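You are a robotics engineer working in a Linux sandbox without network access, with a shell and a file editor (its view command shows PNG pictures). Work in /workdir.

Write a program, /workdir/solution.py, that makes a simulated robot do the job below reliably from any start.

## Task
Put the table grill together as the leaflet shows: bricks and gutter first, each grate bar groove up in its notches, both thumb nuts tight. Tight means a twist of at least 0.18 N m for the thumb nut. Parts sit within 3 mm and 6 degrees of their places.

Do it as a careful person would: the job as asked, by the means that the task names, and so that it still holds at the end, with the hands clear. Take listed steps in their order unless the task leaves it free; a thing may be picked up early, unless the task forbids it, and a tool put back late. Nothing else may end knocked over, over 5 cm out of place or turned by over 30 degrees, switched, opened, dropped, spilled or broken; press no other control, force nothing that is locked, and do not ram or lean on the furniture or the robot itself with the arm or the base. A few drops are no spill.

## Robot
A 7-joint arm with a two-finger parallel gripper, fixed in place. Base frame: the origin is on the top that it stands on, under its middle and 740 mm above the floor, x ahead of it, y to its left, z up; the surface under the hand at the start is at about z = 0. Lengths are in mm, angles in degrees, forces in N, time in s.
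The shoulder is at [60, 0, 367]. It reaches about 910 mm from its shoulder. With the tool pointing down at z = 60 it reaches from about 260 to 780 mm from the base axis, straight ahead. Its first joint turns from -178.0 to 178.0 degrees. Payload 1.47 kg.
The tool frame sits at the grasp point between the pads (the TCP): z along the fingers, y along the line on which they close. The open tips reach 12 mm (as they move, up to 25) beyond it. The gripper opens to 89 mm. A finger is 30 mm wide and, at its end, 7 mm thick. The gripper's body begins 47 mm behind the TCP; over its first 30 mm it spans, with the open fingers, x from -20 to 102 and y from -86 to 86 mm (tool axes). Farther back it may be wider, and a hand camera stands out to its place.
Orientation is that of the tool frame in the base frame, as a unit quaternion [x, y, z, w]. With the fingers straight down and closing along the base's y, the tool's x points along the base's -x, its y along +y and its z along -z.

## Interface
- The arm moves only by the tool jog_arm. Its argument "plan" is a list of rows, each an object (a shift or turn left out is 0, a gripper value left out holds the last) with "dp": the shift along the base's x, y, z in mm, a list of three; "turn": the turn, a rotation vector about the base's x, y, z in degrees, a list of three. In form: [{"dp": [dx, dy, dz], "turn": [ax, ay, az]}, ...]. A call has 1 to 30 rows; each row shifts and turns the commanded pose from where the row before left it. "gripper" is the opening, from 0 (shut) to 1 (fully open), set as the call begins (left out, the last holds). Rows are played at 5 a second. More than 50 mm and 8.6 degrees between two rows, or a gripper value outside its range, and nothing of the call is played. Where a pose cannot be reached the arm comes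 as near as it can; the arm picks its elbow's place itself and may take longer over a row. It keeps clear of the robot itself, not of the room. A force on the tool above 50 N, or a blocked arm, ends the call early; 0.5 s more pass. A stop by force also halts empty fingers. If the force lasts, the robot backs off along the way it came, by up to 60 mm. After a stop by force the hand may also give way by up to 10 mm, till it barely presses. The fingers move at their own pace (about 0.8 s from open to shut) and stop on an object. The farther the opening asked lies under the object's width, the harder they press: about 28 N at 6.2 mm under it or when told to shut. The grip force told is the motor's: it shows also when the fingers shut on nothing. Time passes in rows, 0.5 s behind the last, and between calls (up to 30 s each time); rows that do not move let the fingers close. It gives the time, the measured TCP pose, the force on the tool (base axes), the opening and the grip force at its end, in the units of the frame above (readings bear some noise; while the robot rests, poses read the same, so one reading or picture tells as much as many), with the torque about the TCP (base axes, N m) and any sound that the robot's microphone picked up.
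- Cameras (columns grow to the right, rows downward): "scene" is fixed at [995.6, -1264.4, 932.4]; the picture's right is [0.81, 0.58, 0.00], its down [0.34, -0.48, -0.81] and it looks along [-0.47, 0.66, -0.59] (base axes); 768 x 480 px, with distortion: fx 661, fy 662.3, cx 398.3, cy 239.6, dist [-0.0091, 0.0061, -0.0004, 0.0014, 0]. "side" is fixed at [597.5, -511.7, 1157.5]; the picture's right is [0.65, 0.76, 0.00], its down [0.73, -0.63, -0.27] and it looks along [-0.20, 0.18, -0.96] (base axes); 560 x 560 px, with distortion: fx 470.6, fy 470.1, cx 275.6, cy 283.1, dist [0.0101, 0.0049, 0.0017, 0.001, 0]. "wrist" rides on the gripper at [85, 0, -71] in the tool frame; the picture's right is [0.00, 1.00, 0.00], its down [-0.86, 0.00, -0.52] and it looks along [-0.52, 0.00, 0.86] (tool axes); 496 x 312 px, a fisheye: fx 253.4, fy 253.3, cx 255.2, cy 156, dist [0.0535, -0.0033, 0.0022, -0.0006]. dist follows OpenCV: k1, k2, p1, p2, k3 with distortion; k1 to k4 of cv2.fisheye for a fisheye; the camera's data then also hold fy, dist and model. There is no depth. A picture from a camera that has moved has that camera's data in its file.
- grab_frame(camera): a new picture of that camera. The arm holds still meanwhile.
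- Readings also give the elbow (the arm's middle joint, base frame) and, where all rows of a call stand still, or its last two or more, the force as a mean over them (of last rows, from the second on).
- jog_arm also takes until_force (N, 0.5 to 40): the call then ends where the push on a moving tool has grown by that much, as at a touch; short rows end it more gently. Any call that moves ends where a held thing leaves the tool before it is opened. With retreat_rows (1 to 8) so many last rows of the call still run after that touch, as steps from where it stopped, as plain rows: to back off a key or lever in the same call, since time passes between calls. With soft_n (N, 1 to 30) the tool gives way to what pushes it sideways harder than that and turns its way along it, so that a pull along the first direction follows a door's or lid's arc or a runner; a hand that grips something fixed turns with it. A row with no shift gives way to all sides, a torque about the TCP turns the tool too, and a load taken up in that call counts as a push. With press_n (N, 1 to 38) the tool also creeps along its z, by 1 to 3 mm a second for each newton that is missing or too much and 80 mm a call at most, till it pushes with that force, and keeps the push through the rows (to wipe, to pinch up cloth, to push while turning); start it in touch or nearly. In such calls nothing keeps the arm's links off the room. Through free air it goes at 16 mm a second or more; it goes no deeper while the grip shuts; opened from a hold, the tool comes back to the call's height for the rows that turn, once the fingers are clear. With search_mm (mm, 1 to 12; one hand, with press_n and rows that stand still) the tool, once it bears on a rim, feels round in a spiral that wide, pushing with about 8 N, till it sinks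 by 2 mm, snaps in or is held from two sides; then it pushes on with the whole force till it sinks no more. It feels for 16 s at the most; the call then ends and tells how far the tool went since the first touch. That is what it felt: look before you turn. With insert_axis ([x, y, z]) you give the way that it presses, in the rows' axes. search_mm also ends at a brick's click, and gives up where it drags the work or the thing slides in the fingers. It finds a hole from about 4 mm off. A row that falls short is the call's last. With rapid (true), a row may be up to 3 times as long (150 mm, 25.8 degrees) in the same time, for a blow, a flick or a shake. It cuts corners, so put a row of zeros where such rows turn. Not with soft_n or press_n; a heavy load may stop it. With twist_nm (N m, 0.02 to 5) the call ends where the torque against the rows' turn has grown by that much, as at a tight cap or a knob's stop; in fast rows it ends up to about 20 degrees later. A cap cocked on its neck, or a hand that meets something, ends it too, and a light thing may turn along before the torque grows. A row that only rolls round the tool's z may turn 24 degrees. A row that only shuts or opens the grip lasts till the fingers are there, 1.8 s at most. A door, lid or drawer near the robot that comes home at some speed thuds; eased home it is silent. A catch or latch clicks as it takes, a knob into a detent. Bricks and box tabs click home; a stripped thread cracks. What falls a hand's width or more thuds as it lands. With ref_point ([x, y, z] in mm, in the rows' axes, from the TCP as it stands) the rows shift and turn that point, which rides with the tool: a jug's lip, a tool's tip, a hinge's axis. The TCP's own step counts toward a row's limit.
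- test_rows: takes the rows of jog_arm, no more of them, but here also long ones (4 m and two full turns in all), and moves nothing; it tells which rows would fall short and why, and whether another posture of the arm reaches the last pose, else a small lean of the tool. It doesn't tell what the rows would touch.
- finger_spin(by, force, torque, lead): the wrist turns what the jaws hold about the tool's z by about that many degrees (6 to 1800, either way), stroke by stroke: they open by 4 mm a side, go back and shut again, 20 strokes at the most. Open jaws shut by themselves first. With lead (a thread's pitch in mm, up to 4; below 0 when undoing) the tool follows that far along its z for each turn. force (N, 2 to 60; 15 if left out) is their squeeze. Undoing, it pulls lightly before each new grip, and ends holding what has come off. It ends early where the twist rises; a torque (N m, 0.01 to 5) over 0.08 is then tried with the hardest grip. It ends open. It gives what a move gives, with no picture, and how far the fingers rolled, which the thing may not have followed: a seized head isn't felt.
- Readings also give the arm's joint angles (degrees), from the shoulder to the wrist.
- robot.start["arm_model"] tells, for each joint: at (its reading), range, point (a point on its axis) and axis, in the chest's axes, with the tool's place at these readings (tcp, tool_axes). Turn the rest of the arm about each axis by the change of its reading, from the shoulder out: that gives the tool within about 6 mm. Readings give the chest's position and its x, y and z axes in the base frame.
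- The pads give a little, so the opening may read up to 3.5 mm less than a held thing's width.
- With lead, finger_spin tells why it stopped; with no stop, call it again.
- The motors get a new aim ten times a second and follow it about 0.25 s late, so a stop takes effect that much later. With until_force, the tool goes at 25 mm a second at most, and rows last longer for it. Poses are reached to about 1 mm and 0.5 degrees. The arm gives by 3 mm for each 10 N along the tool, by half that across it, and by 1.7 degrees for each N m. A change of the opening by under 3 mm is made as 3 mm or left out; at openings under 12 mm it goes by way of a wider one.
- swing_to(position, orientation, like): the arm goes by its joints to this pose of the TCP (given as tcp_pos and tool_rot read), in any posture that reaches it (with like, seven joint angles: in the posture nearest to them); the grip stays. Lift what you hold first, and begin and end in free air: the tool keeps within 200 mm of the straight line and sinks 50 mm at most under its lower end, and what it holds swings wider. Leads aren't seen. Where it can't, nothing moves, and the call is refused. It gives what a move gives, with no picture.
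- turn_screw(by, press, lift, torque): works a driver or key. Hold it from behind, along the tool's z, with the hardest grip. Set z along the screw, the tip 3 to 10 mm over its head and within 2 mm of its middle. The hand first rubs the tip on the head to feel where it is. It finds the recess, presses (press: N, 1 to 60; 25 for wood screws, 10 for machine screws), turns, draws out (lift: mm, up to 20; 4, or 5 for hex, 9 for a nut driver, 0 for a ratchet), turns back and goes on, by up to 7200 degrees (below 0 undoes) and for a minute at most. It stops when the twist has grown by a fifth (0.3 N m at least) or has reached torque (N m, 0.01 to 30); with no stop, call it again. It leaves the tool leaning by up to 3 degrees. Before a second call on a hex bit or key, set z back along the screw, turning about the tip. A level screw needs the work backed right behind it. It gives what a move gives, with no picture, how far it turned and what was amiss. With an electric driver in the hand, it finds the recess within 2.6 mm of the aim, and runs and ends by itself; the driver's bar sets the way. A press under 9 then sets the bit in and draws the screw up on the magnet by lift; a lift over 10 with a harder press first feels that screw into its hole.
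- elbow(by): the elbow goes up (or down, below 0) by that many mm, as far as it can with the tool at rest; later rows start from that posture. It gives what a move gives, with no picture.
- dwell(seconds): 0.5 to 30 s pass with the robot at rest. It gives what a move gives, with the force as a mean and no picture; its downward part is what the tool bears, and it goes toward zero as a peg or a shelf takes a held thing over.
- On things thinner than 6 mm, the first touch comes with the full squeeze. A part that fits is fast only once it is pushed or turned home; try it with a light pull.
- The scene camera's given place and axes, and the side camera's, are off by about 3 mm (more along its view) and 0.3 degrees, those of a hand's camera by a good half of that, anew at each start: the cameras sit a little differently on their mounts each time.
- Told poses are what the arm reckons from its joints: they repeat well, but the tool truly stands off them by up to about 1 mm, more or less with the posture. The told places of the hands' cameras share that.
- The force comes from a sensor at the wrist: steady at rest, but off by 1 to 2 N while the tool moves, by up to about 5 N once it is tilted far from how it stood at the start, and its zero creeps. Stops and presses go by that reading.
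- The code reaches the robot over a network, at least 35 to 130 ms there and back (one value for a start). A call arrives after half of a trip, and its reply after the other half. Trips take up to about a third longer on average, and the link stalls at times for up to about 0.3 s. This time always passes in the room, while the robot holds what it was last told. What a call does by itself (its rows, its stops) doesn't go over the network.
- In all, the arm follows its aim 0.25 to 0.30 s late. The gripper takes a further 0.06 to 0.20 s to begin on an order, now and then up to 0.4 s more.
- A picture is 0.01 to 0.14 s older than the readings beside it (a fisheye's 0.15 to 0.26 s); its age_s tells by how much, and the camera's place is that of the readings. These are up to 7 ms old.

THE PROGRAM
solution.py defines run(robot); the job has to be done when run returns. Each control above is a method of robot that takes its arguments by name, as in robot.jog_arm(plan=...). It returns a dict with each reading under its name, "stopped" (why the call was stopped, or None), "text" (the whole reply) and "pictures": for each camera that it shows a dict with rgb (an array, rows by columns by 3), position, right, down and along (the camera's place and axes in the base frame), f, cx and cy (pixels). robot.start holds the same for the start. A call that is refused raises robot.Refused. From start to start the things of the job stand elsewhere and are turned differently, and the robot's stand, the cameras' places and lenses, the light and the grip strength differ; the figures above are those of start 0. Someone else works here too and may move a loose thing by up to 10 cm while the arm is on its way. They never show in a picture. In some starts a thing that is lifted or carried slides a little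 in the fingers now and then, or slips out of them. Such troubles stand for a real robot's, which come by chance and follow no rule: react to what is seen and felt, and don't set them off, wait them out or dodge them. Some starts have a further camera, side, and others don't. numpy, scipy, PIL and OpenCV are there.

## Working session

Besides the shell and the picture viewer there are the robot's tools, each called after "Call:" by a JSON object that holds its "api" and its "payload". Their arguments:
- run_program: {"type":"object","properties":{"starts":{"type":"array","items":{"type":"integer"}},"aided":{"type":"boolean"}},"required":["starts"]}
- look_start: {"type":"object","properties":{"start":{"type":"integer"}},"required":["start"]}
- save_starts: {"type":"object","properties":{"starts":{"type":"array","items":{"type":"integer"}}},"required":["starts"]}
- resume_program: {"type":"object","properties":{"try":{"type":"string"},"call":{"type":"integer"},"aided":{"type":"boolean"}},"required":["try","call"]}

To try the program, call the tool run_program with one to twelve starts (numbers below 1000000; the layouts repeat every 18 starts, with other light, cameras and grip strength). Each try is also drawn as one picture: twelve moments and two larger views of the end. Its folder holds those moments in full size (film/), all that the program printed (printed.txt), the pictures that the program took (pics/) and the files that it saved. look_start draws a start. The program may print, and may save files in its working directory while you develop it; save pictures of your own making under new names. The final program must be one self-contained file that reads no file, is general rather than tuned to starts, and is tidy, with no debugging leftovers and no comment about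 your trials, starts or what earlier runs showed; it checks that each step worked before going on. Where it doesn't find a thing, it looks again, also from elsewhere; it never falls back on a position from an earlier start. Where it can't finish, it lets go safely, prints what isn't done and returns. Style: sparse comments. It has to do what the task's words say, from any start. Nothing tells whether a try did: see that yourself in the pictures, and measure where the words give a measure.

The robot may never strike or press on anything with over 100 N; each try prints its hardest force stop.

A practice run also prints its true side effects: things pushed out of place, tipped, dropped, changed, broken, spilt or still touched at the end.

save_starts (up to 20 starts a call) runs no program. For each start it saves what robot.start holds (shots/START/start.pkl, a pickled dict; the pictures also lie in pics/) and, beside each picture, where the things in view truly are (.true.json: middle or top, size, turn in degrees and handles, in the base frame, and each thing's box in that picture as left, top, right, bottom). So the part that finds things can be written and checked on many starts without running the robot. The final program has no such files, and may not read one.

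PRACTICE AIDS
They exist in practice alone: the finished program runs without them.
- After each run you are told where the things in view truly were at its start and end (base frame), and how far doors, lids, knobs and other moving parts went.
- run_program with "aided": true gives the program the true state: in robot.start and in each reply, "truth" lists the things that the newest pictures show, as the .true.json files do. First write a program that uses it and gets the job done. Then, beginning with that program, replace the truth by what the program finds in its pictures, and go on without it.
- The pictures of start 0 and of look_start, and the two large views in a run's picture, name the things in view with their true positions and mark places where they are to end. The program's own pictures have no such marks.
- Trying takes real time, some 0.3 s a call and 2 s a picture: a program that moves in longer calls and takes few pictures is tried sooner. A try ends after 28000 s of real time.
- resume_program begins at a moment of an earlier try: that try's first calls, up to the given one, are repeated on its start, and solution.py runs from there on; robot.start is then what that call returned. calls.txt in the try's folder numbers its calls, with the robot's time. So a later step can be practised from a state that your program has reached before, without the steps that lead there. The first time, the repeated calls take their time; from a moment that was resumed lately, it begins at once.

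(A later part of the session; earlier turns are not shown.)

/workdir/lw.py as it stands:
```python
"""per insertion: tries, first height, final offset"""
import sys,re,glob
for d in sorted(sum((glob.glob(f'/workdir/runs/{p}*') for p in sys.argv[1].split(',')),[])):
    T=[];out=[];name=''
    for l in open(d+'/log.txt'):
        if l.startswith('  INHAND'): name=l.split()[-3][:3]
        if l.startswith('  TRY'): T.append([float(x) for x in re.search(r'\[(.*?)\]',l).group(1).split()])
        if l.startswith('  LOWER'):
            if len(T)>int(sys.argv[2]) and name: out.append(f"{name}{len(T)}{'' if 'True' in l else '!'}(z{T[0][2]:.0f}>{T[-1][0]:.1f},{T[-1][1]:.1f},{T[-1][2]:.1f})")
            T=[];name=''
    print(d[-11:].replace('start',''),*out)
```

Call:
{"api": "run_program", "payload": {"starts": [102,103,104,105,106,107,108,109,110,111,112,113]}}

```text
start 102: the program ran to its end; ended at 1184 s after 517 calls; force stops 0; side effects: none; picture: runs/055_start102/film.png
truly, at the start (base frame, mm): grill firebox middle [267.0, -361.0, 58.0], turned 101.0 degrees; firebrick middle [468.0, -519.0, 11.0], turned 177.0 degrees; firebrick middle [474.0, -428.0, 11.0], turned -179.0 degrees; firebrick middle [469.0, -335.0, 11.0], turned -172.0 degrees; fat gutter middle [243.0, 25.0, 11.0], turned 179.0 degrees; notched rail middle [309.0, -122.0, 20.0], turned 174.0 degrees; notched rail middle [314.0, -77.0, 20.0], turned 174.0 degrees; wind shield middle [319.0, -32.0, 50.0], turned 174.0 degrees; grate bar middle [399.0, -674.0, 18.0], turned -175.0 degrees; grate bar middle [364.0, -677.0, 18.0], turned -175.0 degrees; grate bar middle [328.0, -680.0, 18.0], turned -175.0 degrees; grate bar middle [292.0, -683.0, 18.0], turned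 -175.0 degrees; grate bar middle [256.0, -686.0, 18.0], turned -175.0 degrees; grate bar middle [220.0, -689.0, 18.0], turned -175.0 degrees; grate bar middle [184.0, -692.0, 18.0], turned -175.0 degrees; grate bar middle [148.0, -695.0, 18.0], turned -175.0 degrees
truly, at the end (base frame, mm): grill firebox middle [267.0, -361.0, 58.0], turned 101.0 degrees; firebrick middle [246.0, -366.0, 40.0], turned 101.0 degrees; firebrick middle [261.0, -442.0, 40.0], turned -79.0 degrees; firebrick middle [233.0, -288.0, 40.0], turned 101.0 degrees; fat gutter middle [360.0, -343.0, 57.0], turned 100.0 degrees; notched rail middle [311.0, -354.0, 79.0], turned 101.0 degrees; notched rail middle [222.0, -370.0, 79.0], turned 101.0 degrees; wind shield middle [162.0, -382.0, 109.0], turned 101.0 degrees; grate bar middle [286.0, -465.0, 90.0], turned 100.0 degrees; grate bar middle [281.0, -435.0, 90.0], turned 100.0 degrees; grate bar middle [275.0, -406.0, 90.0], turned 100.0 degrees; grate bar middle [269.0, -376.0, 90.0], turned 100.0 degrees; grate bar middle [263.0, -347.0, 90.0], turned 100.0 degrees; grate bar middle [259.0, -317.0, 90.0], turned 100.0 degrees; grate bar middle [252.0, -288.0, 90.0], turned -80.0 degrees; grate bar middle [247.0, -259.0, 90.0], turned -80.0 degrees
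[0, 0, 0, 0, 0, 0, 0]

start 103: the program ran to its end; ended at 1221 s after 578 calls; force stops 0; side effects: none; picture: runs/055_start103/film.png
truly, at the start (base frame, mm): grill firebox middle [274.0, -320.0, 58.0], turned 89.0 degrees; firebrick middle [462.0, -479.0, 11.0], turned -173.0 degrees; firebrick middle [486.0, -388.0, 11.0], turned 174.0 degrees; firebrick middle [470.0, -287.0, 11.0], turned -169.0 degrees; fat gutter middle [274.0, 118.0, 11.0], turned 178.0 degrees; notched rail middle [320.0, -79.0, 20.0], turned 171.0 degrees; notched rail middle [327.0, -34.0, 20.0], turned 171.0 degrees; wind shield middle [334.0, 11.0, 50.0], turned 171.0 degrees; grate bar middle [496.0, -637.0, 18.0], turned -179.0 degrees; grate bar middle [460.0, -638.0, 18.0], turned -179.0 degrees; grate bar middle [424.0, -639.0, 18.0], turned -179.0 degrees; grate bar middle [388.0, -640.0, 18.0], turned -179.0 degrees; grate bar middle [352.0, -641.0, 18.0], turned -179.0 degrees; grate bar middle [316.0, -642.0, 18.0], turned -179.0 degrees; grate bar middle [280.0, -643.0, 18.0], turned -179.0 degrees; grate bar middle [244.0, -644.0, 18.0], turned -179.0 degrees
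truly, at the end (base frame, mm): grill firebox middle [274.0, -320.0, 58.0], turned 89.0 degrees; firebrick middle [254.0, -320.0, 40.0], turned -91.0 degrees; firebrick middle [252.0, -398.0, 40.0], turned -91.0 degrees; firebrick middle [256.0, -241.0, 40.0], turned 89.0 degrees; fat gutter middle [370.0, -322.0, 57.0], turned -92.0 degrees; notched rail middle [319.0, -321.0, 79.0], turned 89.0 degrees; notched rail middle [229.0, -319.0, 79.0], turned 89.0 degrees; wind shield middle [167.0, -318.0, 109.0], turned 89.0 degrees; grate bar middle [271.0, -425.0, 90.0], turned 89.0 degrees; grate bar middle [272.0, -395.0, 90.0], turned 88.0 degrees; grate bar middle [273.0, -365.0, 90.0], turned 89.0 degrees; grate bar middle [274.0, -335.0, 90.0], turned 88.0 degrees; grate bar middle [275.0, -305.0, 90.0], turned 89.0 degrees; grate bar middle [275.0, -276.0, 90.0], turned -91.0 degrees; grate bar middle [276.0, -246.0, 90.0], turned -91.0 degrees; grate bar middle [276.0, -216.0, 90.0], turned -91.0 degrees
[0, 0, 0, 0, 0, 0, 0]

start 104: the program ran to its end; ended at 1152 s after 509 calls; force stops 0; side effects: none; picture: runs/055_start104/film.png
truly, at the start (base frame, mm): grill firebox middle [278.0, -290.0, 58.0], turned 88.0 degrees; firebrick middle [492.0, -469.0, 11.0], turned 177.0 degrees; firebrick middle [483.0, -368.0, 11.0], turned -177.0 degrees; firebrick middle [461.0, -290.0, 11.0], turned -175.0 degrees; fat gutter middle [281.0, 89.0, 11.0], turned -179.0 degrees; notched rail middle [267.0, -59.0, 20.0], turned 177.0 degrees; notched rail middle [269.0, -14.0, 20.0], turned 177.0 degrees; wind shield middle [271.0, 32.0, 50.0], turned 177.0 degrees; grate bar middle [397.0, -586.0, 18.0], turned -176.0 degrees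; grate bar middle [361.0, -588.0, 18.0], turned -176.0 degrees; grate bar middle [325.0, -591.0, 18.0], turned -176.0 degrees; grate bar middle [289.0, -593.0, 18.0], turned -176.0 degrees; grate bar middle [253.0, -596.0, 18.0], turned -176.0 degrees; grate bar middle [217.0, -598.0, 18.0], turned -176.0 degrees; grate bar middle [181.0, -601.0, 18.0], turned -176.0 degrees; grate bar middle [145.0, -603.0, 18.0], turned -176.0 degrees
truly, at the end (base frame, mm): grill firebox middle [278.0, -290.0, 58.0], turned 89.0 degrees; firebrick middle [257.0, -291.0, 40.0], turned 88.0 degrees; firebrick middle [255.0, -369.0, 40.0], turned -91.0 degrees; firebrick middle [260.0, -211.0, 40.0], turned 89.0 degrees; fat gutter middle [373.0, -292.0, 57.0], turned 89.0 degrees; notched rail middle [323.0, -292.0, 79.0], turned 89.0 degrees; notched rail middle [233.0, -290.0, 79.0], turned 88.0 degrees; wind shield middle [171.0, -288.0, 109.0], turned 89.0 degrees; grate bar middle [276.0, -396.0, 90.0], turned 88.0 degrees; grate bar middle [277.0, -366.0, 90.0], turned 89.0 degrees; grate bar middle [276.0, -336.0, 90.0], turned -92.0 degrees; grate bar middle [276.0, -306.0, 90.0], turned -92.0 degrees; grate bar middle [277.0, -276.0, 90.0], turned -92.0 degrees; grate bar middle [279.0, -246.0, 90.0], turned -91.0 degrees; grate bar middle [280.0, -216.0, 90.0], turned -92.0 degrees; grate bar middle [280.0, -186.0, 90.0], turned -92.0 degrees
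[0, 0, 0, 0, 0, 0, 0]

start 105: the program ran to its end; ended at 1664 s after 797 calls; force stops 0; side effects: none; picture: runs/055_start105/film.png
truly, at the start (base frame, mm): grill firebox middle [255.0, -345.0, 58.0], turned 89.0 degrees; firebrick middle [458.0, -508.0, 11.0], turned 178.0 degrees; firebrick middle [491.0, -425.0, 11.0], turned -172.0 degrees; firebrick middle [436.0, -343.0, 11.0], turned 166.0 degrees; fat gutter middle [345.0, 49.0, 11.0], turned -178.0 degrees; notched rail middle [303.0, -113.0, 20.0], turned -177.0 degrees; notched rail middle [300.0, -68.0, 20.0], turned -177.0 degrees; wind shield middle [298.0, -22.0, 50.0], turned -177.0 degrees; grate bar middle [428.0, -695.0, 18.0], turned 169.0 degrees; grate bar middle [392.0, -688.0, 18.0], turned 169.0 degrees; grate bar middle [357.0, -681.0, 18.0], turned 169.0 degrees; grate bar middle [322.0, -674.0, 18.0], turned 169.0 degrees; grate bar middle [286.0, -667.0, 18.0], turned 169.0 degrees; grate bar middle [251.0, -661.0, 18.0], turned 169.0 degrees; grate bar middle [216.0, -654.0, 18.0], turned 169.0 degrees; grate bar middle [180.0, -647.0, 18.0], turned 169.0 degrees
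truly, at the end (base frame, mm): grill firebox middle [255.0, -345.0, 58.0], turned 89.0 degrees; firebrick middle [235.0, -345.0, 40.0], turned 89.0 degrees; firebrick middle [232.0, -423.0, 40.0], turned -91.0 degrees; firebrick middle [236.0, -266.0, 40.0], turned 89.0 degrees; fat gutter middle [351.0, -348.0, 57.0], turned 89.0 degrees; notched rail middle [300.0, -347.0, 79.0], turned 89.0 degrees; notched rail middle [209.0, -345.0, 79.0], turned 89.0 degrees; wind shield middle [148.0, -342.0, 109.0], turned 89.0 degrees; grate bar middle [252.0, -451.0, 90.0], turned 88.0 degrees; grate bar middle [253.0, -420.0, 90.0], turned 89.0 degrees; grate bar middle [254.0, -390.0, 90.0], turned 89.0 degrees; grate bar middle [254.0, -360.0, 90.0], turned 89.0 degrees; grate bar middle [254.0, -331.0, 90.0], turned 89.0 degrees; grate bar middle [256.0, -301.0, 90.0], turned 89.0 degrees; grate bar middle [257.0, -271.0, 90.0], turned -91.0 degrees; grate bar middle [257.0, -241.0, 90.0], turned -91.0 degrees
[0, 0, 0, 0, 0, 0, 0]

start 106: the program ran to its end; ended at 1222 s after 538 calls; force stops 0; side effects: none; picture: runs/055_start106/film.png
truly, at the start (base frame, mm): grill firebox middle [258.0, -308.0, 58.0], turned 85.0 degrees; firebrick middle [479.0, -471.0, 11.0], turned 175.0 degrees; firebrick middle [464.0, -384.0, 11.0], turned 160.0 degrees; firebrick middle [486.0, -290.0, 11.0], turned 178.0 degrees; fat gutter middle [274.0, 100.0, 11.0], turned -172.0 degrees; notched rail middle [329.0, -67.0, 20.0], turned 179.0 degrees; notched rail middle [330.0, -22.0, 20.0], turned 179.0 degrees; wind shield middle [330.0, 23.0, 50.0], turned 179.0 degrees; grate bar middle [402.0, -619.0, 18.0], turned -180.0 degrees; grate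 bar middle [366.0, -619.0, 18.0], turned -180.0 degrees; grate bar middle [330.0, -620.0, 18.0], turned -180.0 degrees; grate bar middle [294.0, -620.0, 18.0], turned -180.0 degrees; grate bar middle [258.0, -620.0, 18.0], turned -180.0 degrees; grate bar middle [222.0, -620.0, 18.0], turned -180.0 degrees; grate bar middle [186.0, -621.0, 18.0], turned -180.0 degrees; grate bar middle [150.0, -621.0, 18.0], turned -180.0 degrees
truly, at the end (base frame, mm): grill firebox middle [258.0, -308.0, 58.0], turned 85.0 degrees; firebrick middle [238.0, -306.0, 40.0], turned 85.0 degrees; firebrick middle [232.0, -386.0, 40.0], turned -95.0 degrees; firebrick middle [245.0, -227.0, 40.0], turned 85.0 degrees; fat gutter middle [354.0, -315.0, 57.0], turned 85.0 degrees; notched rail middle [303.0, -311.0, 79.0], turned 85.0 degrees; notched rail middle [213.0, -304.0, 79.0], turned 85.0 degrees; wind shield middle [152.0, -300.0, 109.0], turned 85.0 degrees; grate bar middle [250.0, -413.0, 90.0], turned 85.0 degrees; grate bar middle [253.0, -383.0, 90.0], turned 85.0 degrees; grate bar middle [255.0, -353.0, 90.0], turned 85.0 degrees; grate bar middle [257.0, -323.0, 90.0], turned 85.0 degrees; grate bar middle [260.0, -294.0, 90.0], turned -95.0 degrees; grate bar middle [262.0, -264.0, 90.0], turned -95.0 degrees; grate bar middle [264.0, -233.0, 90.0], turned -94.0 degrees; grate bar middle [267.0, -203.0, 90.0], turned -95.0 degrees
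[0, 0, 0, 0, 0, 0, 0]

start 107: the program ran to its end; ended at 1779 s after 811 calls; force stops 0; side effects: none; picture: runs/055_start107/film.png
truly, at the start (base frame, mm): grill firebox middle [275.0, -308.0, 58.0], turned 95.0 degrees; firebrick middle [487.0, -475.0, 11.0], turned 173.0 degrees; firebrick middle [462.0, -384.0, 11.0], turned 170.0 degrees; firebrick middle [488.0, -284.0, 11.0], turned -173.0 degrees; fat gutter middle [303.0, 95.0, 11.0], turned 174.0 degrees; notched rail middle [293.0, -68.0, 20.0], turned -178.0 degrees; notched rail middle [291.0, -23.0, 20.0], turned -178.0 degrees; wind shield middle [290.0, 23.0, 50.0], turned -178.0 degrees; grate bar middle [398.0, -613.0, 18.0], turned -174.0 degrees; grate bar middle [362.0, -617.0, 18.0], turned -174.0 degrees; grate bar middle [326.0, -621.0, 18.0], turned -174.0 degrees; grate bar middle [290.0, -625.0, 18.0], turned -174.0 degrees; grate bar middle [255.0, -629.0, 18.0], turned -174.0 degrees; grate bar middle [219.0, -632.0, 18.0], turned -174.0 degrees; grate bar middle [183.0, -636.0, 18.0], turned -174.0 degrees; grate bar middle [147.0, -640.0, 18.0], turned -174.0 degrees
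truly, at the end (base frame, mm): grill firebox middle [275.0, -308.0, 58.0], turned 95.0 degrees; firebrick middle [255.0, -310.0, 40.0], turned 95.0 degrees; firebrick middle [262.0, -388.0, 40.0], turned -85.0 degrees; firebrick middle [247.0, -231.0, 40.0], turned 95.0 degrees; fat gutter middle [369.0, -299.0, 57.0], turned 95.0 degrees; notched rail middle [319.0, -303.0, 79.0], turned 95.0 degrees; notched rail middle [229.0, -312.0, 79.0], turned 95.0 degrees; wind shield middle [169.0, -319.0, 109.0], turned 95.0 degrees; grate bar middle [284.0, -412.0, 90.0], turned 95.0 degrees; grate bar middle [281.0, -382.0, 90.0], turned 95.0 degrees; grate bar middle [278.0, -352.0, 90.0], turned 95.0 degrees; grate bar middle [276.0, -323.0, 90.0], turned 95.0 degrees; grate bar middle [273.0, -293.0, 90.0], turned -85.0 degrees; grate bar middle [270.0, -263.0, 90.0], turned -85.0 degrees; grate bar middle [267.0, -233.0, 90.0], turned -85.0 degrees; grate bar middle [266.0, -203.0, 90.0], turned -85.0 degrees
[0, 0, 0, 0, 0, 0, 0]

start 108: the program ran to its end; ended at 2193 s after 1276 calls; force stops 0; side effects: none; picture: runs/055_start108/film.png
truly, at the start (base frame, mm): grill firebox middle [273.0, -298.0, 58.0], turned 85.0 degrees; firebrick middle [457.0, -461.0, 11.0], turned -177.0 degrees; firebrick middle [488.0, -374.0, 11.0], turned 174.0 degrees; firebrick middle [483.0, -288.0, 11.0], turned -179.0 degrees; fat gutter middle [235.0, 107.0, 11.0], turned -177.0 degrees; notched rail middle [314.0, -58.0, 20.0], turned 176.0 degrees; notched rail middle [317.0, -13.0, 20.0], turned 176.0 degrees; wind shield middle [320.0, 32.0, 50.0], turned 176.0 degrees; grate bar middle [483.0, -606.0, 18.0], turned -175.0 degrees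; grate bar middle [447.0, -610.0, 18.0], turned -175.0 degrees; grate bar middle [412.0, -613.0, 18.0], turned -175.0 degrees; grate bar middle [376.0, -616.0, 18.0], turned -175.0 degrees; grate bar middle [340.0, -620.0, 18.0], turned -175.0 degrees; grate bar middle [304.0, -623.0, 18.0], turned -175.0 degrees; grate bar middle [268.0, -626.0, 18.0], turned -175.0 degrees; grate bar middle [232.0, -630.0, 18.0], turned -175.0 degrees
truly, at the end (base frame, mm): grill firebox middle [273.0, -298.0, 58.0], turned 85.0 degrees; firebrick middle [252.0, -297.0, 40.0], turned -96.0 degrees; firebrick middle [245.0, -375.0, 40.0], turned -95.0 degrees; firebrick middle [260.0, -219.0, 40.0], turned 84.0 degrees; fat gutter middle [367.0, -307.0, 57.0], turned 84.0 degrees; notched rail middle [318.0, -304.0, 79.0], turned 85.0 degrees; notched rail middle [228.0, -295.0, 79.0], turned 85.0 degrees; wind shield middle [167.0, -289.0, 109.0], turned 85.0 degrees; grate bar middle [263.0, -404.0, 90.0], turned 84.0 degrees; grate bar middle [267.0, -374.0, 90.0], turned 84.0 degrees; grate bar middle [268.0, -344.0, 90.0], turned 84.0 degrees; grate bar middle [272.0, -314.0, 90.0], turned 84.0 degrees; grate bar middle [273.0, -284.0, 90.0], turned -95.0 degrees; grate bar middle [276.0, -254.0, 90.0], turned -96.0 degrees; grate bar middle [280.0, -224.0, 90.0], turned -96.0 degrees; grate bar middle [282.0, -194.0, 90.0], turned -96.0 degrees
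[0, 0, 0, 0, 0, 0, 0]

start 109: the program ran to its end; ended at 1541 s after 782 calls; force stops 0; side effects: none; picture: runs/055_start109/film.png
truly, at the start (base frame, mm): grill firebox middle [288.0, -323.0, 58.0], turned 92.0 degrees; firebrick middle [485.0, -478.0, 11.0], turned -180.0 degrees; firebrick middle [466.0, -401.0, 11.0], turned -178.0 degrees; firebrick middle [488.0, -284.0, 11.0], turned -178.0 degrees; fat gutter middle [292.0, 111.0, 11.0], turned 177.0 degrees; notched rail middle [269.0, -69.0, 20.0], turned 168.0 degrees; notched rail middle [278.0, -25.0, 20.0], turned 168.0 degrees; wind shield middle [288.0, 20.0, 50.0], turned 168.0 degrees; grate bar middle [421.0, -635.0, 18.0], turned -177.0 degrees; grate bar middle [385.0, -637.0, 18.0], turned -177.0 degrees; grate bar middle [350.0, -639.0, 18.0], turned -177.0 degrees; grate bar middle [314.0, -641.0, 18.0], turned -177.0 degrees; grate bar middle [278.0, -643.0, 18.0], turned -177.0 degrees; grate bar middle [242.0, -645.0, 18.0], turned -177.0 degrees; grate bar middle [206.0, -646.0, 18.0], turned -177.0 degrees; grate bar middle [170.0, -648.0, 18.0], turned -177.0 degrees
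truly, at the end (base frame, mm): grill firebox middle [288.0, -323.0, 58.0], turned 92.0 degrees; firebrick middle [267.0, -324.0, 40.0], turned -88.0 degrees; firebrick middle [269.0, -402.0, 40.0], turned -88.0 degrees; firebrick middle [265.0, -245.0, 40.0], turned 92.0 degrees; fat gutter middle [383.0, -321.0, 57.0], turned -88.0 degrees; notched rail middle [242.0, -324.0, 79.0], turned 92.0 degrees; notched rail middle [332.0, -321.0, 79.0], turned 92.0 degrees; wind shield middle [180.0, -325.0, 109.0], turned 92.0 degrees; grate bar middle [290.0, -428.0, 90.0], turned 92.0 degrees; grate bar middle [289.0, -397.0, 90.0], turned 92.0 degrees; grate bar middle [288.0, -367.0, 90.0], turned 92.0 degrees; grate bar middle [287.0, -337.0, 90.0], turned 92.0 degrees; grate bar middle [287.0, -308.0, 90.0], turned -88.0 degrees; grate bar middle [287.0, -278.0, 90.0], turned -88.0 degrees; grate bar middle [286.0, -248.0, 90.0], turned -88.0 degrees; grate bar middle [284.0, -218.0, 90.0], turned -88.0 degrees
[0, 0, 0, 0, 0, 0, 0]

start 110: the program ran to its end; ended at 1349 s after 665 calls; force stops 0; side effects: none; picture: runs/055_start110/film.png
truly, at the start (base frame, mm): grill firebox middle [256.0, -311.0, 58.0], turned 85.0 degrees; firebrick middle [479.0, -464.0, 11.0], turned -171.0 degrees; firebrick middle [471.0, -371.0, 11.0], turned 169.0 degrees; firebrick middle [463.0, -285.0, 11.0], turned 168.0 degrees; fat gutter middle [268.0, 108.0, 11.0], turned -174.0 degrees; notched rail middle [302.0, -72.0, 20.0], turned -174.0 degrees; notched rail middle [297.0, -27.0, 20.0], turned -174.0 degrees; wind shield middle [292.0, 18.0, 50.0], turned -174.0 degrees; grate bar middle [476.0, -646.0, 18.0], turned 176.0 degrees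; grate bar middle [440.0, -644.0, 18.0], turned 176.0 degrees; grate bar middle [405.0, -641.0, 18.0], turned 176.0 degrees; grate bar middle [369.0, -639.0, 18.0], turned 176.0 degrees; grate bar middle [333.0, -636.0, 18.0], turned 176.0 degrees; grate bar middle [297.0, -634.0, 18.0], turned 176.0 degrees; grate bar middle [261.0, -631.0, 18.0], turned 176.0 degrees; grate bar middle [225.0, -629.0, 18.0], turned 176.0 degrees
truly, at the end (base frame, mm): grill firebox middle [255.0, -311.0, 58.0], turned 85.0 degrees; firebrick middle [235.0, -310.0, 40.0], turned -95.0 degrees; firebrick middle [227.0, -387.0, 40.0], turned -96.0 degrees; firebrick middle [243.0, -231.0, 40.0], turned 85.0 degrees; fat gutter middle [351.0, -320.0, 57.0], turned -95.0 degrees; notched rail middle [300.0, -315.0, 79.0], turned 85.0 degrees; notched rail middle [210.0, -306.0, 79.0], turned 85.0 degrees; wind shield middle [147.0, -301.0, 109.0], turned 85.0 degrees; grate bar middle [245.0, -415.0, 90.0], turned 85.0 degrees; grate bar middle [248.0, -385.0, 90.0], turned 85.0 degrees; grate bar middle [251.0, -355.0, 90.0], turned 85.0 degrees; grate bar middle [254.0, -325.0, 90.0], turned 85.0 degrees; grate bar middle [256.0, -296.0, 90.0], turned 84.0 degrees; grate bar middle [259.0, -266.0, 90.0], turned -95.0 degrees; grate bar middle [263.0, -236.0, 90.0], turned -95.0 degrees; grate bar middle [265.0, -206.0, 90.0], turned -95.0 degrees
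[0, 0, 0, 0, 0, 0, 0]

start 111: the program ran to its end; ended at 1248 s after 552 calls; force stops 0; side effects: none; picture: runs/055_start111/film.png
truly, at the start (base frame, mm): grill firebox middle [243.0, -357.0, 58.0], turned 86.0 degrees; firebrick middle [450.0, -509.0, 11.0], turned -177.0 degrees; firebrick middle [482.0, -419.0, 11.0], turned 179.0 degrees; firebrick middle [435.0, -348.0, 11.0], turned 180.0 degrees; fat gutter middle [255.0, 56.0, 11.0], turned -178.0 degrees; notched rail middle [287.0, -111.0, 20.0], turned 179.0 degrees; notched rail middle [288.0, -66.0, 20.0], turned 179.0 degrees; wind shield middle [289.0, -20.0, 50.0], turned 179.0 degrees; grate bar middle [422.0, -676.0, 18.0], turned -178.0 degrees; grate bar middle [386.0, -677.0, 18.0], turned -178.0 degrees; grate bar middle [350.0, -679.0, 18.0], turned -178.0 degrees; grate bar middle [314.0, -680.0, 18.0], turned -178.0 degrees; grate bar middle [278.0, -681.0, 18.0], turned -178.0 degrees; grate bar middle [242.0, -682.0, 18.0], turned -178.0 degrees; grate bar middle [206.0, -683.0, 18.0], turned -178.0 degrees; grate bar middle [170.0, -685.0, 18.0], turned -178.0 degrees
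truly, at the end (base frame, mm): grill firebox middle [243.0, -357.0, 58.0], turned 86.0 degrees; firebrick middle [223.0, -356.0, 40.0], turned 86.0 degrees; firebrick middle [217.0, -434.0, 40.0], turned -94.0 degrees; firebrick middle [228.0, -277.0, 40.0], turned 86.0 degrees; fat gutter middle [339.0, -364.0, 57.0], turned 86.0 degrees; notched rail middle [288.0, -360.0, 79.0], turned 86.0 degrees; notched rail middle [198.0, -354.0, 79.0], turned 86.0 degrees; wind shield middle [137.0, -350.0, 109.0], turned 86.0 degrees; grate bar middle [234.0, -462.0, 90.0], turned 86.0 degrees; grate bar middle [237.0, -432.0, 90.0], turned 86.0 degrees; grate bar middle [239.0, -402.0, 90.0], turned 86.0 degrees; grate bar middle [241.0, -372.0, 90.0], turned 86.0 degrees; grate bar middle [242.0, -342.0, 90.0], turned 86.0 degrees; grate bar middle [246.0, -312.0, 90.0], turned -94.0 degrees; grate bar middle [248.0, -282.0, 90.0], turned -93.0 degrees; grate bar middle [250.0, -252.0, 90.0], turned -94.0 degrees
[0, 0, 0, 0, 0, 0, 0]

start 112: the program ran to its end; ended at 1223 s after 554 calls; force stops 0; side effects: none; picture: runs/055_start112/film.png
truly, at the start (base frame, mm): grill firebox middle [314.0, -294.0, 58.0], turned 95.0 degrees; firebrick middle [532.0, -466.0, 11.0], turned 178.0 degrees; firebrick middle [505.0, -376.0, 11.0], turned 168.0 degrees; firebrick middle [499.0, -281.0, 11.0], turned 175.0 degrees; fat gutter middle [338.0, 99.0, 11.0], turned -179.0 degrees; notched rail middle [362.0, -65.0, 20.0], turned -176.0 degrees; notched rail middle [359.0, -21.0, 20.0], turned -176.0 degrees; wind shield middle [356.0, 25.0, 50.0], turned -176.0 degrees; grate bar middle [520.0, -638.0, 18.0], turned 169.0 degrees;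 grate bar middle [485.0, -632.0, 18.0], turned 169.0 degrees; grate bar middle [449.0, -625.0, 18.0], turned 169.0 degrees; grate bar middle [414.0, -618.0, 18.0], turned 169.0 degrees; grate bar middle [379.0, -612.0, 18.0], turned 169.0 degrees; grate bar middle [343.0, -605.0, 18.0], turned 169.0 degrees; grate bar middle [308.0, -598.0, 18.0], turned 169.0 degrees; grate bar middle [272.0, -592.0, 18.0], turned 169.0 degrees
truly, at the end (base frame, mm): grill firebox middle [314.0, -294.0, 58.0], turned 95.0 degrees; firebrick middle [294.0, -297.0, 40.0], turned 95.0 degrees; firebrick middle [301.0, -374.0, 40.0], turned -85.0 degrees; firebrick middle [288.0, -218.0, 40.0], turned 95.0 degrees; fat gutter middle [411.0, -287.0, 57.0], turned -85.0 degrees; notched rail middle [359.0, -290.0, 79.0], turned 95.0 degrees; notched rail middle [269.0, -298.0, 79.0], turned 94.0 degrees; wind shield middle [206.0, -304.0, 109.0], turned 95.0 degrees; grate bar middle [323.0, -399.0, 90.0], turned 95.0 degrees; grate bar middle [320.0, -369.0, 90.0], turned 95.0 degrees; grate bar middle [318.0, -339.0, 90.0], turned 95.0 degrees; grate bar middle [315.0, -310.0, 90.0], turned 95.0 degrees; grate bar middle [314.0, -280.0, 90.0], turned 95.0 degrees; grate bar middle [311.0, -250.0, 90.0], turned 95.0 degrees; grate bar middle [308.0, -220.0, 90.0], turned -85.0 degrees; grate bar middle [306.0, -190.0, 90.0], turned -85.0 degrees
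[0, 0, 0, 0, 0, 0, 0]

start 113: the program ran to its end; ended at 1338 s after 624 calls; force stops 0; side effects: none; picture: runs/055_start113/film.png
truly, at the start (base frame, mm): grill firebox middle [310.0, -313.0, 58.0], turned 85.0 degrees; firebrick middle [537.0, -467.0, 11.0], turned 169.0 degrees; firebrick middle [492.0, -375.0, 11.0], turned -177.0 degrees; firebrick middle [536.0, -303.0, 11.0], turned 178.0 degrees; fat gutter middle [302.0, 105.0, 11.0], turned -173.0 degrees; notched rail middle [311.0, -62.0, 20.0], turned -174.0 degrees; notched rail middle [306.0, -17.0, 20.0], turned -174.0 degrees; wind shield middle [301.0, 28.0, 50.0], turned -174.0 degrees; grate bar middle [474.0, -645.0, 18.0], turned 176.0 degrees; grate bar middle [438.0, -643.0, 18.0], turned 176.0 degrees; grate bar middle [402.0, -640.0, 18.0], turned 176.0 degrees; grate bar middle [366.0, -638.0, 18.0], turned 176.0 degrees; grate bar middle [330.0, -636.0, 18.0], turned 176.0 degrees; grate bar middle [294.0, -633.0, 18.0], turned 176.0 degrees; grate bar middle [258.0, -631.0, 18.0], turned 176.0 degrees; grate bar middle [222.0, -629.0, 18.0], turned 176.0 degrees
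truly, at the end (base frame, mm): grill firebox middle [310.0, -313.0, 58.0], turned 85.0 degrees; firebrick middle [290.0, -312.0, 40.0], turned 85.0 degrees; firebrick middle [283.0, -390.0, 40.0], turned -95.0 degrees; firebrick middle [297.0, -234.0, 40.0], turned 85.0 degrees; fat gutter middle [404.0, -322.0, 57.0], turned 85.0 degrees; notched rail middle [355.0, -318.0, 79.0], turned 85.0 degrees; notched rail middle [265.0, -309.0, 79.0], turned 85.0 degrees; wind shield middle [204.0, -304.0, 109.0], turned 85.0 degrees; grate bar middle [301.0, -418.0, 90.0], turned 85.0 degrees; grate bar middle [303.0, -388.0, 90.0], turned 85.0 degrees; grate bar middle [306.0, -358.0, 90.0], turned 85.0 degrees; grate bar middle [309.0, -328.0, 90.0], turned 85.0 degrees; grate bar middle [310.0, -298.0, 90.0], turned 85.0 degrees; grate bar middle [313.0, -269.0, 90.0], turned -95.0 degrees; grate bar middle [316.0, -239.0, 90.0], turned -95.0 degrees; grate bar middle [319.0, -209.0, 90.0], turned -95.0 degrees
[0, 0, 0, 0, 0, 0, 0]
```

```bash
cd /workdir; python dr.py 055; python lw.py 055 3 | tail -30; for f in runs/055_*/log.txt; do echo $f $(grep -c "rose to the torque" $f); done
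```

```text
055_start102

055_start103

055_start104

055_start105
  ok  <slip> 59:firebrick S(396,-391,23,t18) S T S(404,-424,11,t0) D <slip> 133:firebrick S T S(438,-450,11,t0)
  ok  <slip> 276:rail S(300,-68,20,t0)
055_start106

055_start107
  ok  <slip> 93:firebrick S(199,-238,44,t9) S D S D S D S D S D S T S(428,-344,11,t0)
055_start108

055_start109
  ok  <slip> 670:nut S(457,-274,8,t0) S z7
055_start110

055_start111

055_start112

055_start113
  ok  <slip> 516:nut S(473,-169,8,t180) S LEANT LEANT LEANT LEANT z1 T z1 T S(498,-280,8,t0) S z7
failed, ok [0, 5]
55_102 gut5(z12>0.7,0.6,-0.3)
55_103 fir5(z7>0.8,-0.1,-0.1) gut4(z12>0.5,0.1,-0.2) rai11(z20>0.7,1.2,-0.4) rai5(z21>-0.2,1.3,-0.5) nut6(z17>-1.1,0.3,6.8)
55_104 shi5(z34>0.9,-0.0,0.8) nut4(z15>-0.8,-0.0,6.6)
55_105 shi48(z35>4.3,-0.6,5.1)
55_106 gut4(z12>-0.9,-0.4,0.1) rai12(z22>-0.1,0.9,0.6)
55_107 fir5(z6>0.8,-0.2,-0.7) bar53(z3>0.4,0.9,4.6) shi5(z40>0.1,0.5,5.9)
55_108 gut4(z12>0.1,-0.5,0.9) shi157!(z34>7.6,1.6,29.2) shi6(z35>1.6,0.3,0.3) nut6(z16>0.6,0.8,7.2)
55_109 gut34(z12>-2.1,-1.2,1.9) shi18(z34>2.2,-0.6,1.5) han20(z40>-0.7,-2.1,-0.1) nut11(z16>-1.7,-1.1,6.1)
55_110 bar53(z3>0.1,0.5,2.4) nut4(z16>-1.0,-0.1,6.8)
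55_111 gut4(z11>-0.9,-0.8,-0.2) bar4(z6>0.1,-0.1,0.3) shi5(z34>1.0,-0.3,0.5) nut7(z15>0.4,0.3,6.4) nut5(z15>-0.5,0.0,8.3)
55_112 rai10(z21>0.5,1.4,-0.5) rai8(z21>-0.3,0.4,0.5) nut6(z16>-0.9,0.6,6.3)
55_113 rai5(z21>-0.2,0.7,-0.7) bar6(z3>0.4,1.2,2.3) shi5(z35>1.0,0.2,0.5)
runs/055_start102/log.txt 4
runs/055_start103/log.txt 4
runs/055_start104/log.txt 4
runs/055_start105/log.txt 4
runs/055_start106/log.txt 4
runs/055_start107/log.txt 4
runs/055_start108/log.txt 4
runs/055_start109/log.txt 4
runs/055_start110/log.txt 4
runs/055_start111/log.txt 4
runs/055_start112/log.txt 4
runs/055_start113/log.txt 4
```

```bash
cd /workdir; grep -n "LEANT" dr.py | cut -c1-200; grep -n -i "lean" runs/055_start113/log.txt | cut -c1-330 | head -8; for s in 108 105; do echo == $s; grep -n "wind shield\|LOWER" runs/055_start$s/log.txt | grep -A3 "shield" | cut -c1-200 | tail -32; done
```

```text
23:        if 'leant' in l: cur+=' LEANT'
985:    #539 t=1024.9 jog_arm 29 {'until_force': 8} p=[484.5, -128.0, 43.6] w=42.1/0.1 F=[0.3, -0.2, 0.4] M=[0.18, 0.03, -0.09] J=[ 12  49  -6 111 -56  66 158]  the forearm leant on something, up to 7 N=
986:    #540 t=1025.8 jog_arm 2 {} p=[484.3, -128.0, 43.4] w=42.1/0.1 F=[0.2, -0.3, 0.5] M=[0.19, 0.03, -0.1] J=[ 12  49  -6 111 -56  66 158]  the forearm leant on something, up to 5 N=
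989:    #542 t=1026.7 jog_arm 1 {'until_force': 5} p=[484.3, -128.0, 43.4] w=42.1/0.0 F=[0.2, -0.2, 0.5] M=[0.19, 0.02, -0.08] J=[ 12  49  -6 111 -56  66 158]  the forearm leant on something, up to 5 N=
990:    #543 t=1029.6 jog_arm 11 {'until_force': 5} p=[476.5, -153.2, 27.6] w=42.1/0.0 F=[0.4, -0.1, 0.5] M=[0.18, 0.05, -0.11] J=[ 10  50  -7 112 -59  63 159]  the forearm leant on something, up to 8 N=
== 108
55:  search wind shield [1.74]
140:  LOWER True 1
177:  LOWER True 1
214:  LOWER True 1
--
720:  plan wind shield grip 0 take psi -4 give psi -96
725:  search wind shield [1.7  0.68]
735:  refine wind shield share 0.66 change [ 0.    0.94  0.   -0.    0.   -0.1 ] at [319.55  32.38   6.  ] -4.43
736:  THERE wind shield True
745:  INHAND wind shield 0 lifted
1368:  LOWER False 157
1708:  LOWER True 85
1714:  plan wind shield grip 0 take psi -4 give psi -96
1719:  search wind shield [1.6  0.71]
1729:  refine wind shield share 0.72 change [ 0.02  0.97 -0.   -0.   -0.   -0.28] at [312.4   32.78   6.  ] -4.69
1730:  THERE wind shield True
1739:  INHAND wind shield 0 lifted
1764:  LOWER True 6
1771:  refine wind shield share 0.66 change [-0.29  1.79  0.16 -0.03  0.05 -0.25] at [ 167.22 -288.61   65.17] -96.00
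1773:DONE wind shield call 1151 real 2349
1802:  LOWER True 1
1840:  LOWER True 1
1896:  LOWER True 6
== 105
58:  search wind shield [1.68]
130:  LOWER True 1
212:  LOWER True 1
306:  LOWER True 1
--
919:  plan wind shield grip 0 take psi 3 give psi -91
924:  search wind shield [1.66]
931:  refine wind shield share 0.70 change [-0.01  0.71  0.   -0.   -0.    0.01] at [296.69 -21.34   6.  ] 3.12
932:  THERE wind shield True
941:  INHAND wind shield 0 lifted
1134:  LOWER True 48
1141:  refine wind shield share 0.81 change [-0.74  1.9   0.02 -0.03 -0.04  0.21] at [ 149.2  -342.2    65.06] -91.17
1143:DONE wind shield call 667 real 1438
1182:  LOWER True 1
1254:  LOWER True 1
1294:  LOWER True 2
```

```bash
cd /workdir; sed -n 720,760p runs/055_start108/log.txt | cut -c1-200; sed -n 745,1368p runs/055_start108/log.txt | grep TRY | awk 'NR%5==1' | cut -c1-150; echo; sed -n 1368,1708p runs/055_start108/log.txt | grep TRY | awk 'NR%8==1' | cut -c1-150;  sed -n 941,1134p runs/055_start105/log.txt | grep TRY | awk 'NR%3==1' | cut -c1-150
```

```text
  plan wind shield grip 0 take psi -4 give psi -96
    #379 t=624.2 jog_arm 3 {'gripper': 0.24774774774774774} p=[298.0, -196.4, 194.7] w=23.6/0.1 F=[0.9, -0.9, -0.3] M=[0.13, 0.13, -0.02] 
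    #380 t=625.9 swing_to 0 {} p=[350.5, 30.0, 250.1] w=23.6/0.1 F=[0.8, -1.0, -0.3] M=[0.15, 0.1, 0.0] J=[  2 -30   0 158   6  52   3] 
    #381 t=626.9 jog_arm 2 {} p=[350.4, 29.5, 249.8] w=23.6/0.1 F=[1.0, -1.0, -0.5] M=[0.16, 0.13, 0.0] J=[  2 -30   0 158   7  52   3] 
  LOOK 382 aim error [ 0.28 -0.36  0.15 -0.11  0.15 -0.04]
  search wind shield [1.7  0.68]
  refine box share 0.76 change [ 1.04 -0.77  0.    0.    0.    0.09] at [319.46  31.45   6.  ] -4.33
  slide -0.00
  refine box share 0.83 change [ 0.02 -0.    0.   -0.    0.    0.  ] at [319.48  31.45   6.  ] -4.33
  refine box share 0.28 change [ 2.44 -1.4  -0.    0.   -0.   -0.13] at [318.94  38.91   6.  ] 0.25
  slide -15.00
  refine box share 0.27 change [-0.31 -0.06  0.    0.    0.   -0.01] at [303.63  38.78   6.  ] 0.24
    #383 t=632.8 jog_arm 25 {'until_force': 8} p=[319.7, 32.8, 129.5] w=23.6/0.1 F=[0.6, -0.6, -0.1] M=[0.08, 0.08, -0.01] J=[  2 -13   6 171   4  22  10] 
    #384 t=633.8 jog_arm 2 {} p=[319.8, 32.8, 129.7] w=23.6/0.1 F=[0.8, -0.6, -0.1] M=[0.08, 0.1, -0.01] J=[  2 -13   6 171   4  22  10] 
  LOOK 385 aim error [ 0.32  1.35 -1.17 -0.11  0.   -0.26]
  refine wind shield share 0.66 change [ 0.    0.94  0.   -0.    0.   -0.1 ] at [319.55  32.38   6.  ] -4.43
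  THERE wind shield True
    #386 t=636.8 jog_arm 11 {'until_force': 5} p=[319.9, 32.3, 99.6] w=23.6/0.1 F=[0.8, -0.7, -0.2] M=[0.1, 0.11, -0.01] J=[  1  -4   7 171   2  13  11] 
    #387 t=638.4 jog_arm 3 {'gripper': 0.0} p=[320.0, 32.3, 99.7] w=8.0/22.9 F=[1.0, -1.3, 0.1] M=[0.12, 0.12, 0.06] J=[  1  -4   7 171   1  13  11] 
    #388 t=639.6 jog_arm 3 {} p=[319.5, 32.6, 124.4] w=8.0/22.2 F=[1.3, -0.6, -2.2] M=[0.08, 0.17, -0.02] J=[  2 -12   6 171   3  21  10] 
    #389 t=641.4 jog_arm 5 {} p=[320.0, 31.9, 248.9] w=8.0/22.8 F=[0.7, -0.9, -2.4] M=[0.14, 0.1, -0.01] J=[  3 -38   0 163   7  55   4] 
  HELD True
    #390 t=643.6 swing_to 0 {} p=[164.8, -289.6, 249.4] w=8.0/23.2 F=[1.1, -1.0, -2.6] M=[0.16, 0.17, -0.01] J=[-70 -26   0 156   0  51  26] 
    #391 t=644.7 jog_arm 2 {} p=[165.4, -289.0, 248.6] w=8.0/22.8 F=[0.7, -1.0, -1.9] M=[0.15, 0.09, 0.0] 
  LOOK 392 aim error [ 0.02  0.09 -0.21 -0.11 -0.01 -0.08]
  INHAND wind shield 0 lifted
  refine box share 0.62 change [-0.43  0.35 -0.    0.    0.    0.1 ] at [ 252.06 -297.95    0.  ] 84.35
    #393 t=645.9 jog_arm 2 {} p=[165.2, -289.8, 213.2] w=8.0/22.8 F=[0.6, -0.6, -1.8] M=[0.1, 0.08, -0.01] 
    #394 t=647.6 jog_arm 5 {'until_force': 2} p=[165.1, -289.6, 201.1] w=8.0/23.2 F=[0.9, -0.6, -2.4] M=[0.09, 0.12, -0.01] 
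    #395 t=650.4 jog_arm 30 {'until_force': 1.5} p=[165.0, -289.6, 193.2] w=8.0/22.8 F=[0.8, -0.6, -2.2] M=[0.05, 0.11, -0.01] stopped in row 11: the force on the tool changed by as much as was ask
  TRY uvz [ 0.01 -0.02 34.48] rot [-0.02  0.11 -0.02] F [-0.51 -0.86 -2.2 ] M [ 0.11 -0.04 -0.01]
    #396 t=651.3 jog_arm 1 {} p=[165.4, -289.4, 196.4] w=8.0/22.6 F=[0.8, -1.1, -2.3] M=[0.17, 0.1, -0.01] 
    #397 t=653.0 jog_arm 30 {'until_force': 1.5} p=[165.4, -289.3, 193.2] w=8.0/23.3 F=[0.8, -0.4, -2.2] M=[0.03, 0.12, -0.01] stopped in row 6: the force on the tool changed by as much as was aske
  TRY uvz [ 0.35 -0.38 34.48] rot [-0.02  0.11 -0.02] F [-0.32 -0.84 -2.2 ] M [ 0.12 -0.02 -0.01]
    #398 t=653.9 jog_arm 1 {} p=[164.5, -289.6, 196.2] w=8.0/23.3 F=[0.7, -0.7, -2.1] M=[0.09, 0.12, 0.0] 
    #399 t=654.7 jog_arm 1 {'until_force': 3} p=[164.4, -289.7, 196.2] w=8.0/23.0 F=[0.9, -0.5, -2.2] M=[0.08, 0.13, -0.01] 
    #400 t=656.5 jog_arm 30 {'until_force': 1.5} p=[164.4, -289.7, 193.1] w=8.0/23.0 F=[1.1, -0.3, -2.2] M=[0.07, 0.15, -0.01] stopped in row 6: the force on the tool changed by as much as was aske
  TRY uvz [-0.15  0.57 34.38] rot [ 0.06  0.19 -0.02] F [-0.19 -1.12 -2.2 ] M [ 0.16 -0.05 -0.01]
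    #401 t=657.4 jog_arm 1 {} p=[164.2, -289.4, 195.8] w=8.0/22.5 F=[0.5, -0.9, -2.7] M=[0.14, 0.06, -0.01] 
    #402 t=658.2 jog_arm 1 {'until_force': 3} p=[165.9, -290.2, 196.6] w=8.0/22.4 F=[0.8, -0.5, -2.6] M=[0.07, 0.11, -0.01] 
    #403 t=660.2 jog_arm 30 {'until_force': 1.5} p=[165.6, -290.8, 192.9] w=8.0/23.1 F=[0.5, 0.2, -1.1] M=[-0.04, 0.09, -0.03] stopped in row 7: the force on the tool changed by as much as was aske
  TRY uvz [ 0.01 -0.02 34.48] rot [-0.02  0.11 -0.02] F [-0.51 -0.86 -2.2 ] M [ 0.11 -0.04 -0.01]
  TRY uvz [-1.31  0.15 33.78] rot [-0.02  0.11 -0.19] F [-0.54 -0.66 -1.9 ] M [ 0.11 -0.06 -0.02]
  TRY uvz [-0.86  0.6  32.98] rot [-0.02  0.11 -0.19] F [-0.5  -0.96 -2.  ] M [ 0.13 -0.08 -0.01]
  TRY uvz [-0.23  0.36 32.38] rot [ 0.06  0.19 -0.02] F [-0.47 -1.25 -2.  ] M [ 0.15 -0.05 -0.03]
  TRY uvz [-2.41  1.05 32.08] rot [ 0.15 -0.05 -0.02] F [-0.54 -1.56 -2.7 ] M [ 0.12 -0.1  -0.05]
  TRY uvz [-1.62  1.23 31.38] rot [ 0.15 -0.05 -0.51] F [-0.69 -1.08 -2.2 ] M [ 0.11 -0.12 -0.02]
  TRY uvz [ 0.11  1.   34.28] rot [ 0.16 -0.21 -0.02] F [-0.82 -0.79 -2.3 ] M [ 0.07 -0.15 -0.03]
  TRY uvz [-0.08 -0.13 30.48] rot [ 0.08 -0.13 -0.67] F [-0.57 -1.26 -2.7 ] M [ 0.17 -0.09  0.  ]
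  TRY uvz [ 0.52 -0.07 29.58] rot [-0.1   0.19 -0.51] F [-0.49 -1.06 -2.5 ] M [ 0.17 -0.09  0.01]
  TRY uvz [ 0.97  0.48 28.38] rot [-0.1   0.19 -0.67] F [-0.41 -0.95 -2.1 ] M [ 0.17 -0.04 -0.02]
  TRY uvz [ 1.47  1.54 27.68] rot [-0.09  0.02 -0.67] F [-0.52 -0.76 -2.4 ] M [ 0.1  -0.08  0.  ]
  TRY uvz [ 2.4   1.23 26.29] rot [-0.18  0.1  -0.19] F [-0.45 -1.45 -2.4 ] M [ 0.12  0.   -0.04]
  TRY uvz [ 1.38  1.43 25.78] rot [-0.26  0.01 -0.19] F [-0.31 -1.84 -2.7 ] M [ 0.16 -0.08 -0.05]
  TRY uvz [ 1.82  2.07 24.58] rot [-0.26  0.01 -0.67] F [-0.38 -1.14 -2.4 ] M [ 0.12 -0.07 -0.01]
  TRY uvz [ 3.13  2.   25.09] rot [-0.18  0.1  -0.35] F [-0.68 -2.18 -2.8 ] M [ 0.08 -0.05 -0.1 ]
  TRY uvz [ 3.99  0.48 23.19] rot [-0.09  0.02 -0.26] F [-0.68 -1.18 -2.4 ] M [ 0.17 -0.11 -0.01]
  TRY uvz [ 3.26  0.71 21.89] rot [-0.17 -0.06 -0.26] F [-0.6  -0.97 -2.3 ] M [ 0.14 -0.1   0.  ]
  TRY uvz [ 2.71  1.26 20.99] rot [-0.02  0.11 -0.19] F [-0.16 -1.42 -2.5 ] M [ 0.12 -0.04 -0.05]
  TRY uvz [ 6.77  0.86 19.59] rot [-0.09  0.02 -0.67] F [-0.79 -1.09 -2.2 ] M [ 0.15 -0.09 -0.02]
  TRY uvz [ 7.09  0.69 18.89] rot [-0.09  0.02 -0.67] F [-0.99 -1.11 -2.6 ] M [ 0.17 -0.16 -0.01]
  TRY uvz [ 5.74  0.15 17.89] rot [-0.17 -0.06 -0.67] F [-0.61 -0.87 -2.8 ] M [ 0.2  -0.11  0.03]
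  TRY uvz [ 7.03  1.29 16.99] rot [-0.09  0.02 -0.35] F [-0.78 -1.19 -2.5 ] M [ 0.13 -0.12 -0.02]
  TRY uvz [ 7.    0.58 17.19] rot [-0.02  0.11 -0.35] F [-0.48 -1.15 -2.4 ] M [ 0.16 -0.07 -0.02]
  TRY uvz [ 6.25  1.01 16.99] rot [ 0.08 -0.13 -0.42] F [-0.5  -0.96 -2.8 ] M [ 0.13 -0.09 -0.02]
  TRY uvz [ 5.22  0.3  17.29] rot [ 0.07  0.03 -0.19] F [-0.37 -1.24 -2.4 ] M [ 0.17 -0.09 -0.01]
  TRY uvz [ 4.69  1.56 17.49] rot [-0.01 -0.05 -0.83] F [-0.49 -1.06 -2.4 ] M [ 0.14 -0.07 -0.01]
  TRY uvz [ 3.51  2.24 23.89] rot [-0.09 -0.14 -0.26] F [-0.49 -3.07 -3.1 ] M [-0.04 -0.03 -0.2 ]
  TRY uvz [ 4.06  3.71 33.49] rot [-0.42  0.01 -0.26] F [-0.6  -3.98 -3.4 ] M [-0.11 -0.07 -0.28]
  TRY uvz [ 8.24  3.12 28.39] rot [-0.43  0.17 -0.35] F [-0.5  -2.97 -3.3 ] M [-0.04 -0.05 -0.19]
  TRY uvz [ 8.7   2.47 33.49] rot [-0.33 -0.07 -0.51] F [ 0.24 -1.38 -2.9 ] M [ 0.03 -0.02 -0.08]
  TRY uvz [10.73  3.28 34.29] rot [-0.5   0.08  0.14] F [-0.35 -3.45 -3.6 ] M [-0.2   0.03 -0.26]
  TRY uvz [11.49  1.84 26.39] rot [-0.15 -0.39 -0.02] F [-0.18 -3.13 -2.5 ] M [-0.01 -0.11 -0.17]

  TRY uvz [-0.03  0.03 20.2 ] rot [ 0.13 -0.22 -0.03] F [ 0.06 -0.6  -2.6 ] M [ 0.08 -0.   -0.01]
  TRY uvz [-0.81  0.76 16.9 ] rot [ 0.24 -0.21  0.09] F [-0.13 -0.72 -2.2 ] M [ 0.19 -0.   -0.01]
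  TRY uvz [-0.73  1.97 15.6 ] rot [ 0.12 -0.11 -0.03] F [-0.56 -0.36 -2.9 ] M [ 0.06 -0.07 -0.01]
  TRY uvz [-0.33  2.01 15.  ] rot [ 0.23  0.01 -0.14] F [-0.76 -1.38 -2.6 ] M [ 0.19 -0.12 -0.02]
  TRY uvz [-1.07  3.34 16.1 ] rot [ 0.12  0.01 -0.71] F [-0.41 -0.85 -2.9 ] M [ 0.13 -0.05 -0.01]
  TRY uvz [-1.57  2.39 15.8 ] rot [ 0.11  0.01 -0.14] F [-0.61 -0.87 -2.7 ] M [ 0.13 -0.09 -0.02]
  TRY uvz [-1.35  3.21 14.3 ] rot [ 0.12 -0.11  0.2 ] F [-0.44 -0.55 -2.8 ] M [ 0.08 -0.06 -0.01]
  TRY uvz [-1.22  2.83 16.5 ] rot [ 0.24 -0.1   0.2 ] F [-0.54 -0.56 -3.2 ] M [ 0.08 -0.08 -0.02]
  TRY uvz [ 0.02  3.55 13.2 ] rot [0.11 0.01 0.66] F [-0.1  -1.02 -2.9 ] M [ 0.14 -0.01 -0.02]
  TRY uvz [-0.58  4.5  11.3 ] rot [0.34 0.02 0.09] F [-0.75 -0.48 -3.  ] M [ 0.08 -0.1  -0.03]
  TRY uvz [-0.81  2.87 11.  ] rot [0.11 0.01 0.09] F [-0.38 -1.15 -2.8 ] M [ 0.17 -0.05 -0.03]
  TRY uvz [-0.53 -0.   34.76] rot [-0.11  0.07  0.16] F [ 0.1 -0.1 -1.6] M [-0.01  0.04 -0.  ]
  TRY uvz [-0.53 -0.1  34.56] rot [-0.11  0.07  0.16] F [-0.3  -0.01 -2.6 ] M [-0.02 -0.05  0.  ]
  TRY uvz [ 0.28 -0.58 33.96] rot [-0.11  0.07  0.16] F [-0.1  0.1 -2.4] M [-0.03 -0.02 -0.01]
  TRY uvz [ 1.67 -0.15 33.26] rot [-0.19 -0.02  0.07] F [ 0.3   0.01 -1.8 ] M [-0.03 -0.02 -0.01]
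  TRY uvz [ 1.36  0.34 33.46] rot [-0.11 -0.1   0.64] F [-0.1 -0.1 -2.3] M [ 0.   -0.02 -0.01]
  TRY uvz [-0.86  0.99 32.96] rot [-0.11  0.07  0.16] F [-1.09 -0.53 -1.7 ] M [ 0.05 -0.02  0.  ]
  TRY uvz [-2.36  1.15 33.06] rot [-0.11 -0.1  -0.33] F [ 0.01 -0.2  -2.  ] M [ 0.01  0.01 -0.01]
  TRY uvz [-3.35  0.53 33.26] rot [-0.11 -0.26 -0.33] F [ 0.11 -0.5  -2.3 ] M [ 0.05  0.02 -0.01]
  TRY uvz [-2.22 -0.64 32.76] rot [-0.11 -0.26  0.16] F [ 0.21 -0.2  -2.3 ] M [ 0.01  0.04 -0.01]
  TRY uvz [-0.11 -1.09 34.16] rot [-0.11 -0.26  0.64] F [ 0.22 -0.8  -2.2 ] M [ 0.09  0.04 -0.01]
  TRY uvz [ 1.09 -0.86 31.96] rot [0.21 0.07 0.16] F [-0.08 -0.7  -1.5 ] M [ 0.09  0.05 -0.  ]
  TRY uvz [ 1.09 -1.16 31.76] rot [0.29 0.15 0.07] F [ 0.31 -0.29 -1.9 ] M [ 0.06  0.12 -0.02]
  TRY uvz [ 1.8  -1.35 31.56] rot [ 0.3  -0.01  0.07] F [ 0.31 -0.19 -1.8 ] M [ 0.05  0.05 -0.02]
  TRY uvz [ 3.17 -0.31 31.16] rot [ 0.22 -0.09  0.4 ] F [ 0.71 -0.18 -2.5 ] M [-0.    0.07 -0.12]
  TRY uvz [ 3.36  0.19 33.86] rot [-0.03 -0.01  0.8 ] F [ 0.21 -0.2  -2.2 ] M [ 0.03 -0.03 -0.01]
  TRY uvz [ 1.55  0.65 33.86] rot [-0.03 -0.18  0.32] F [ 0.41 -0.19 -1.9 ] M [ 0.01  0.   -0.01]
```

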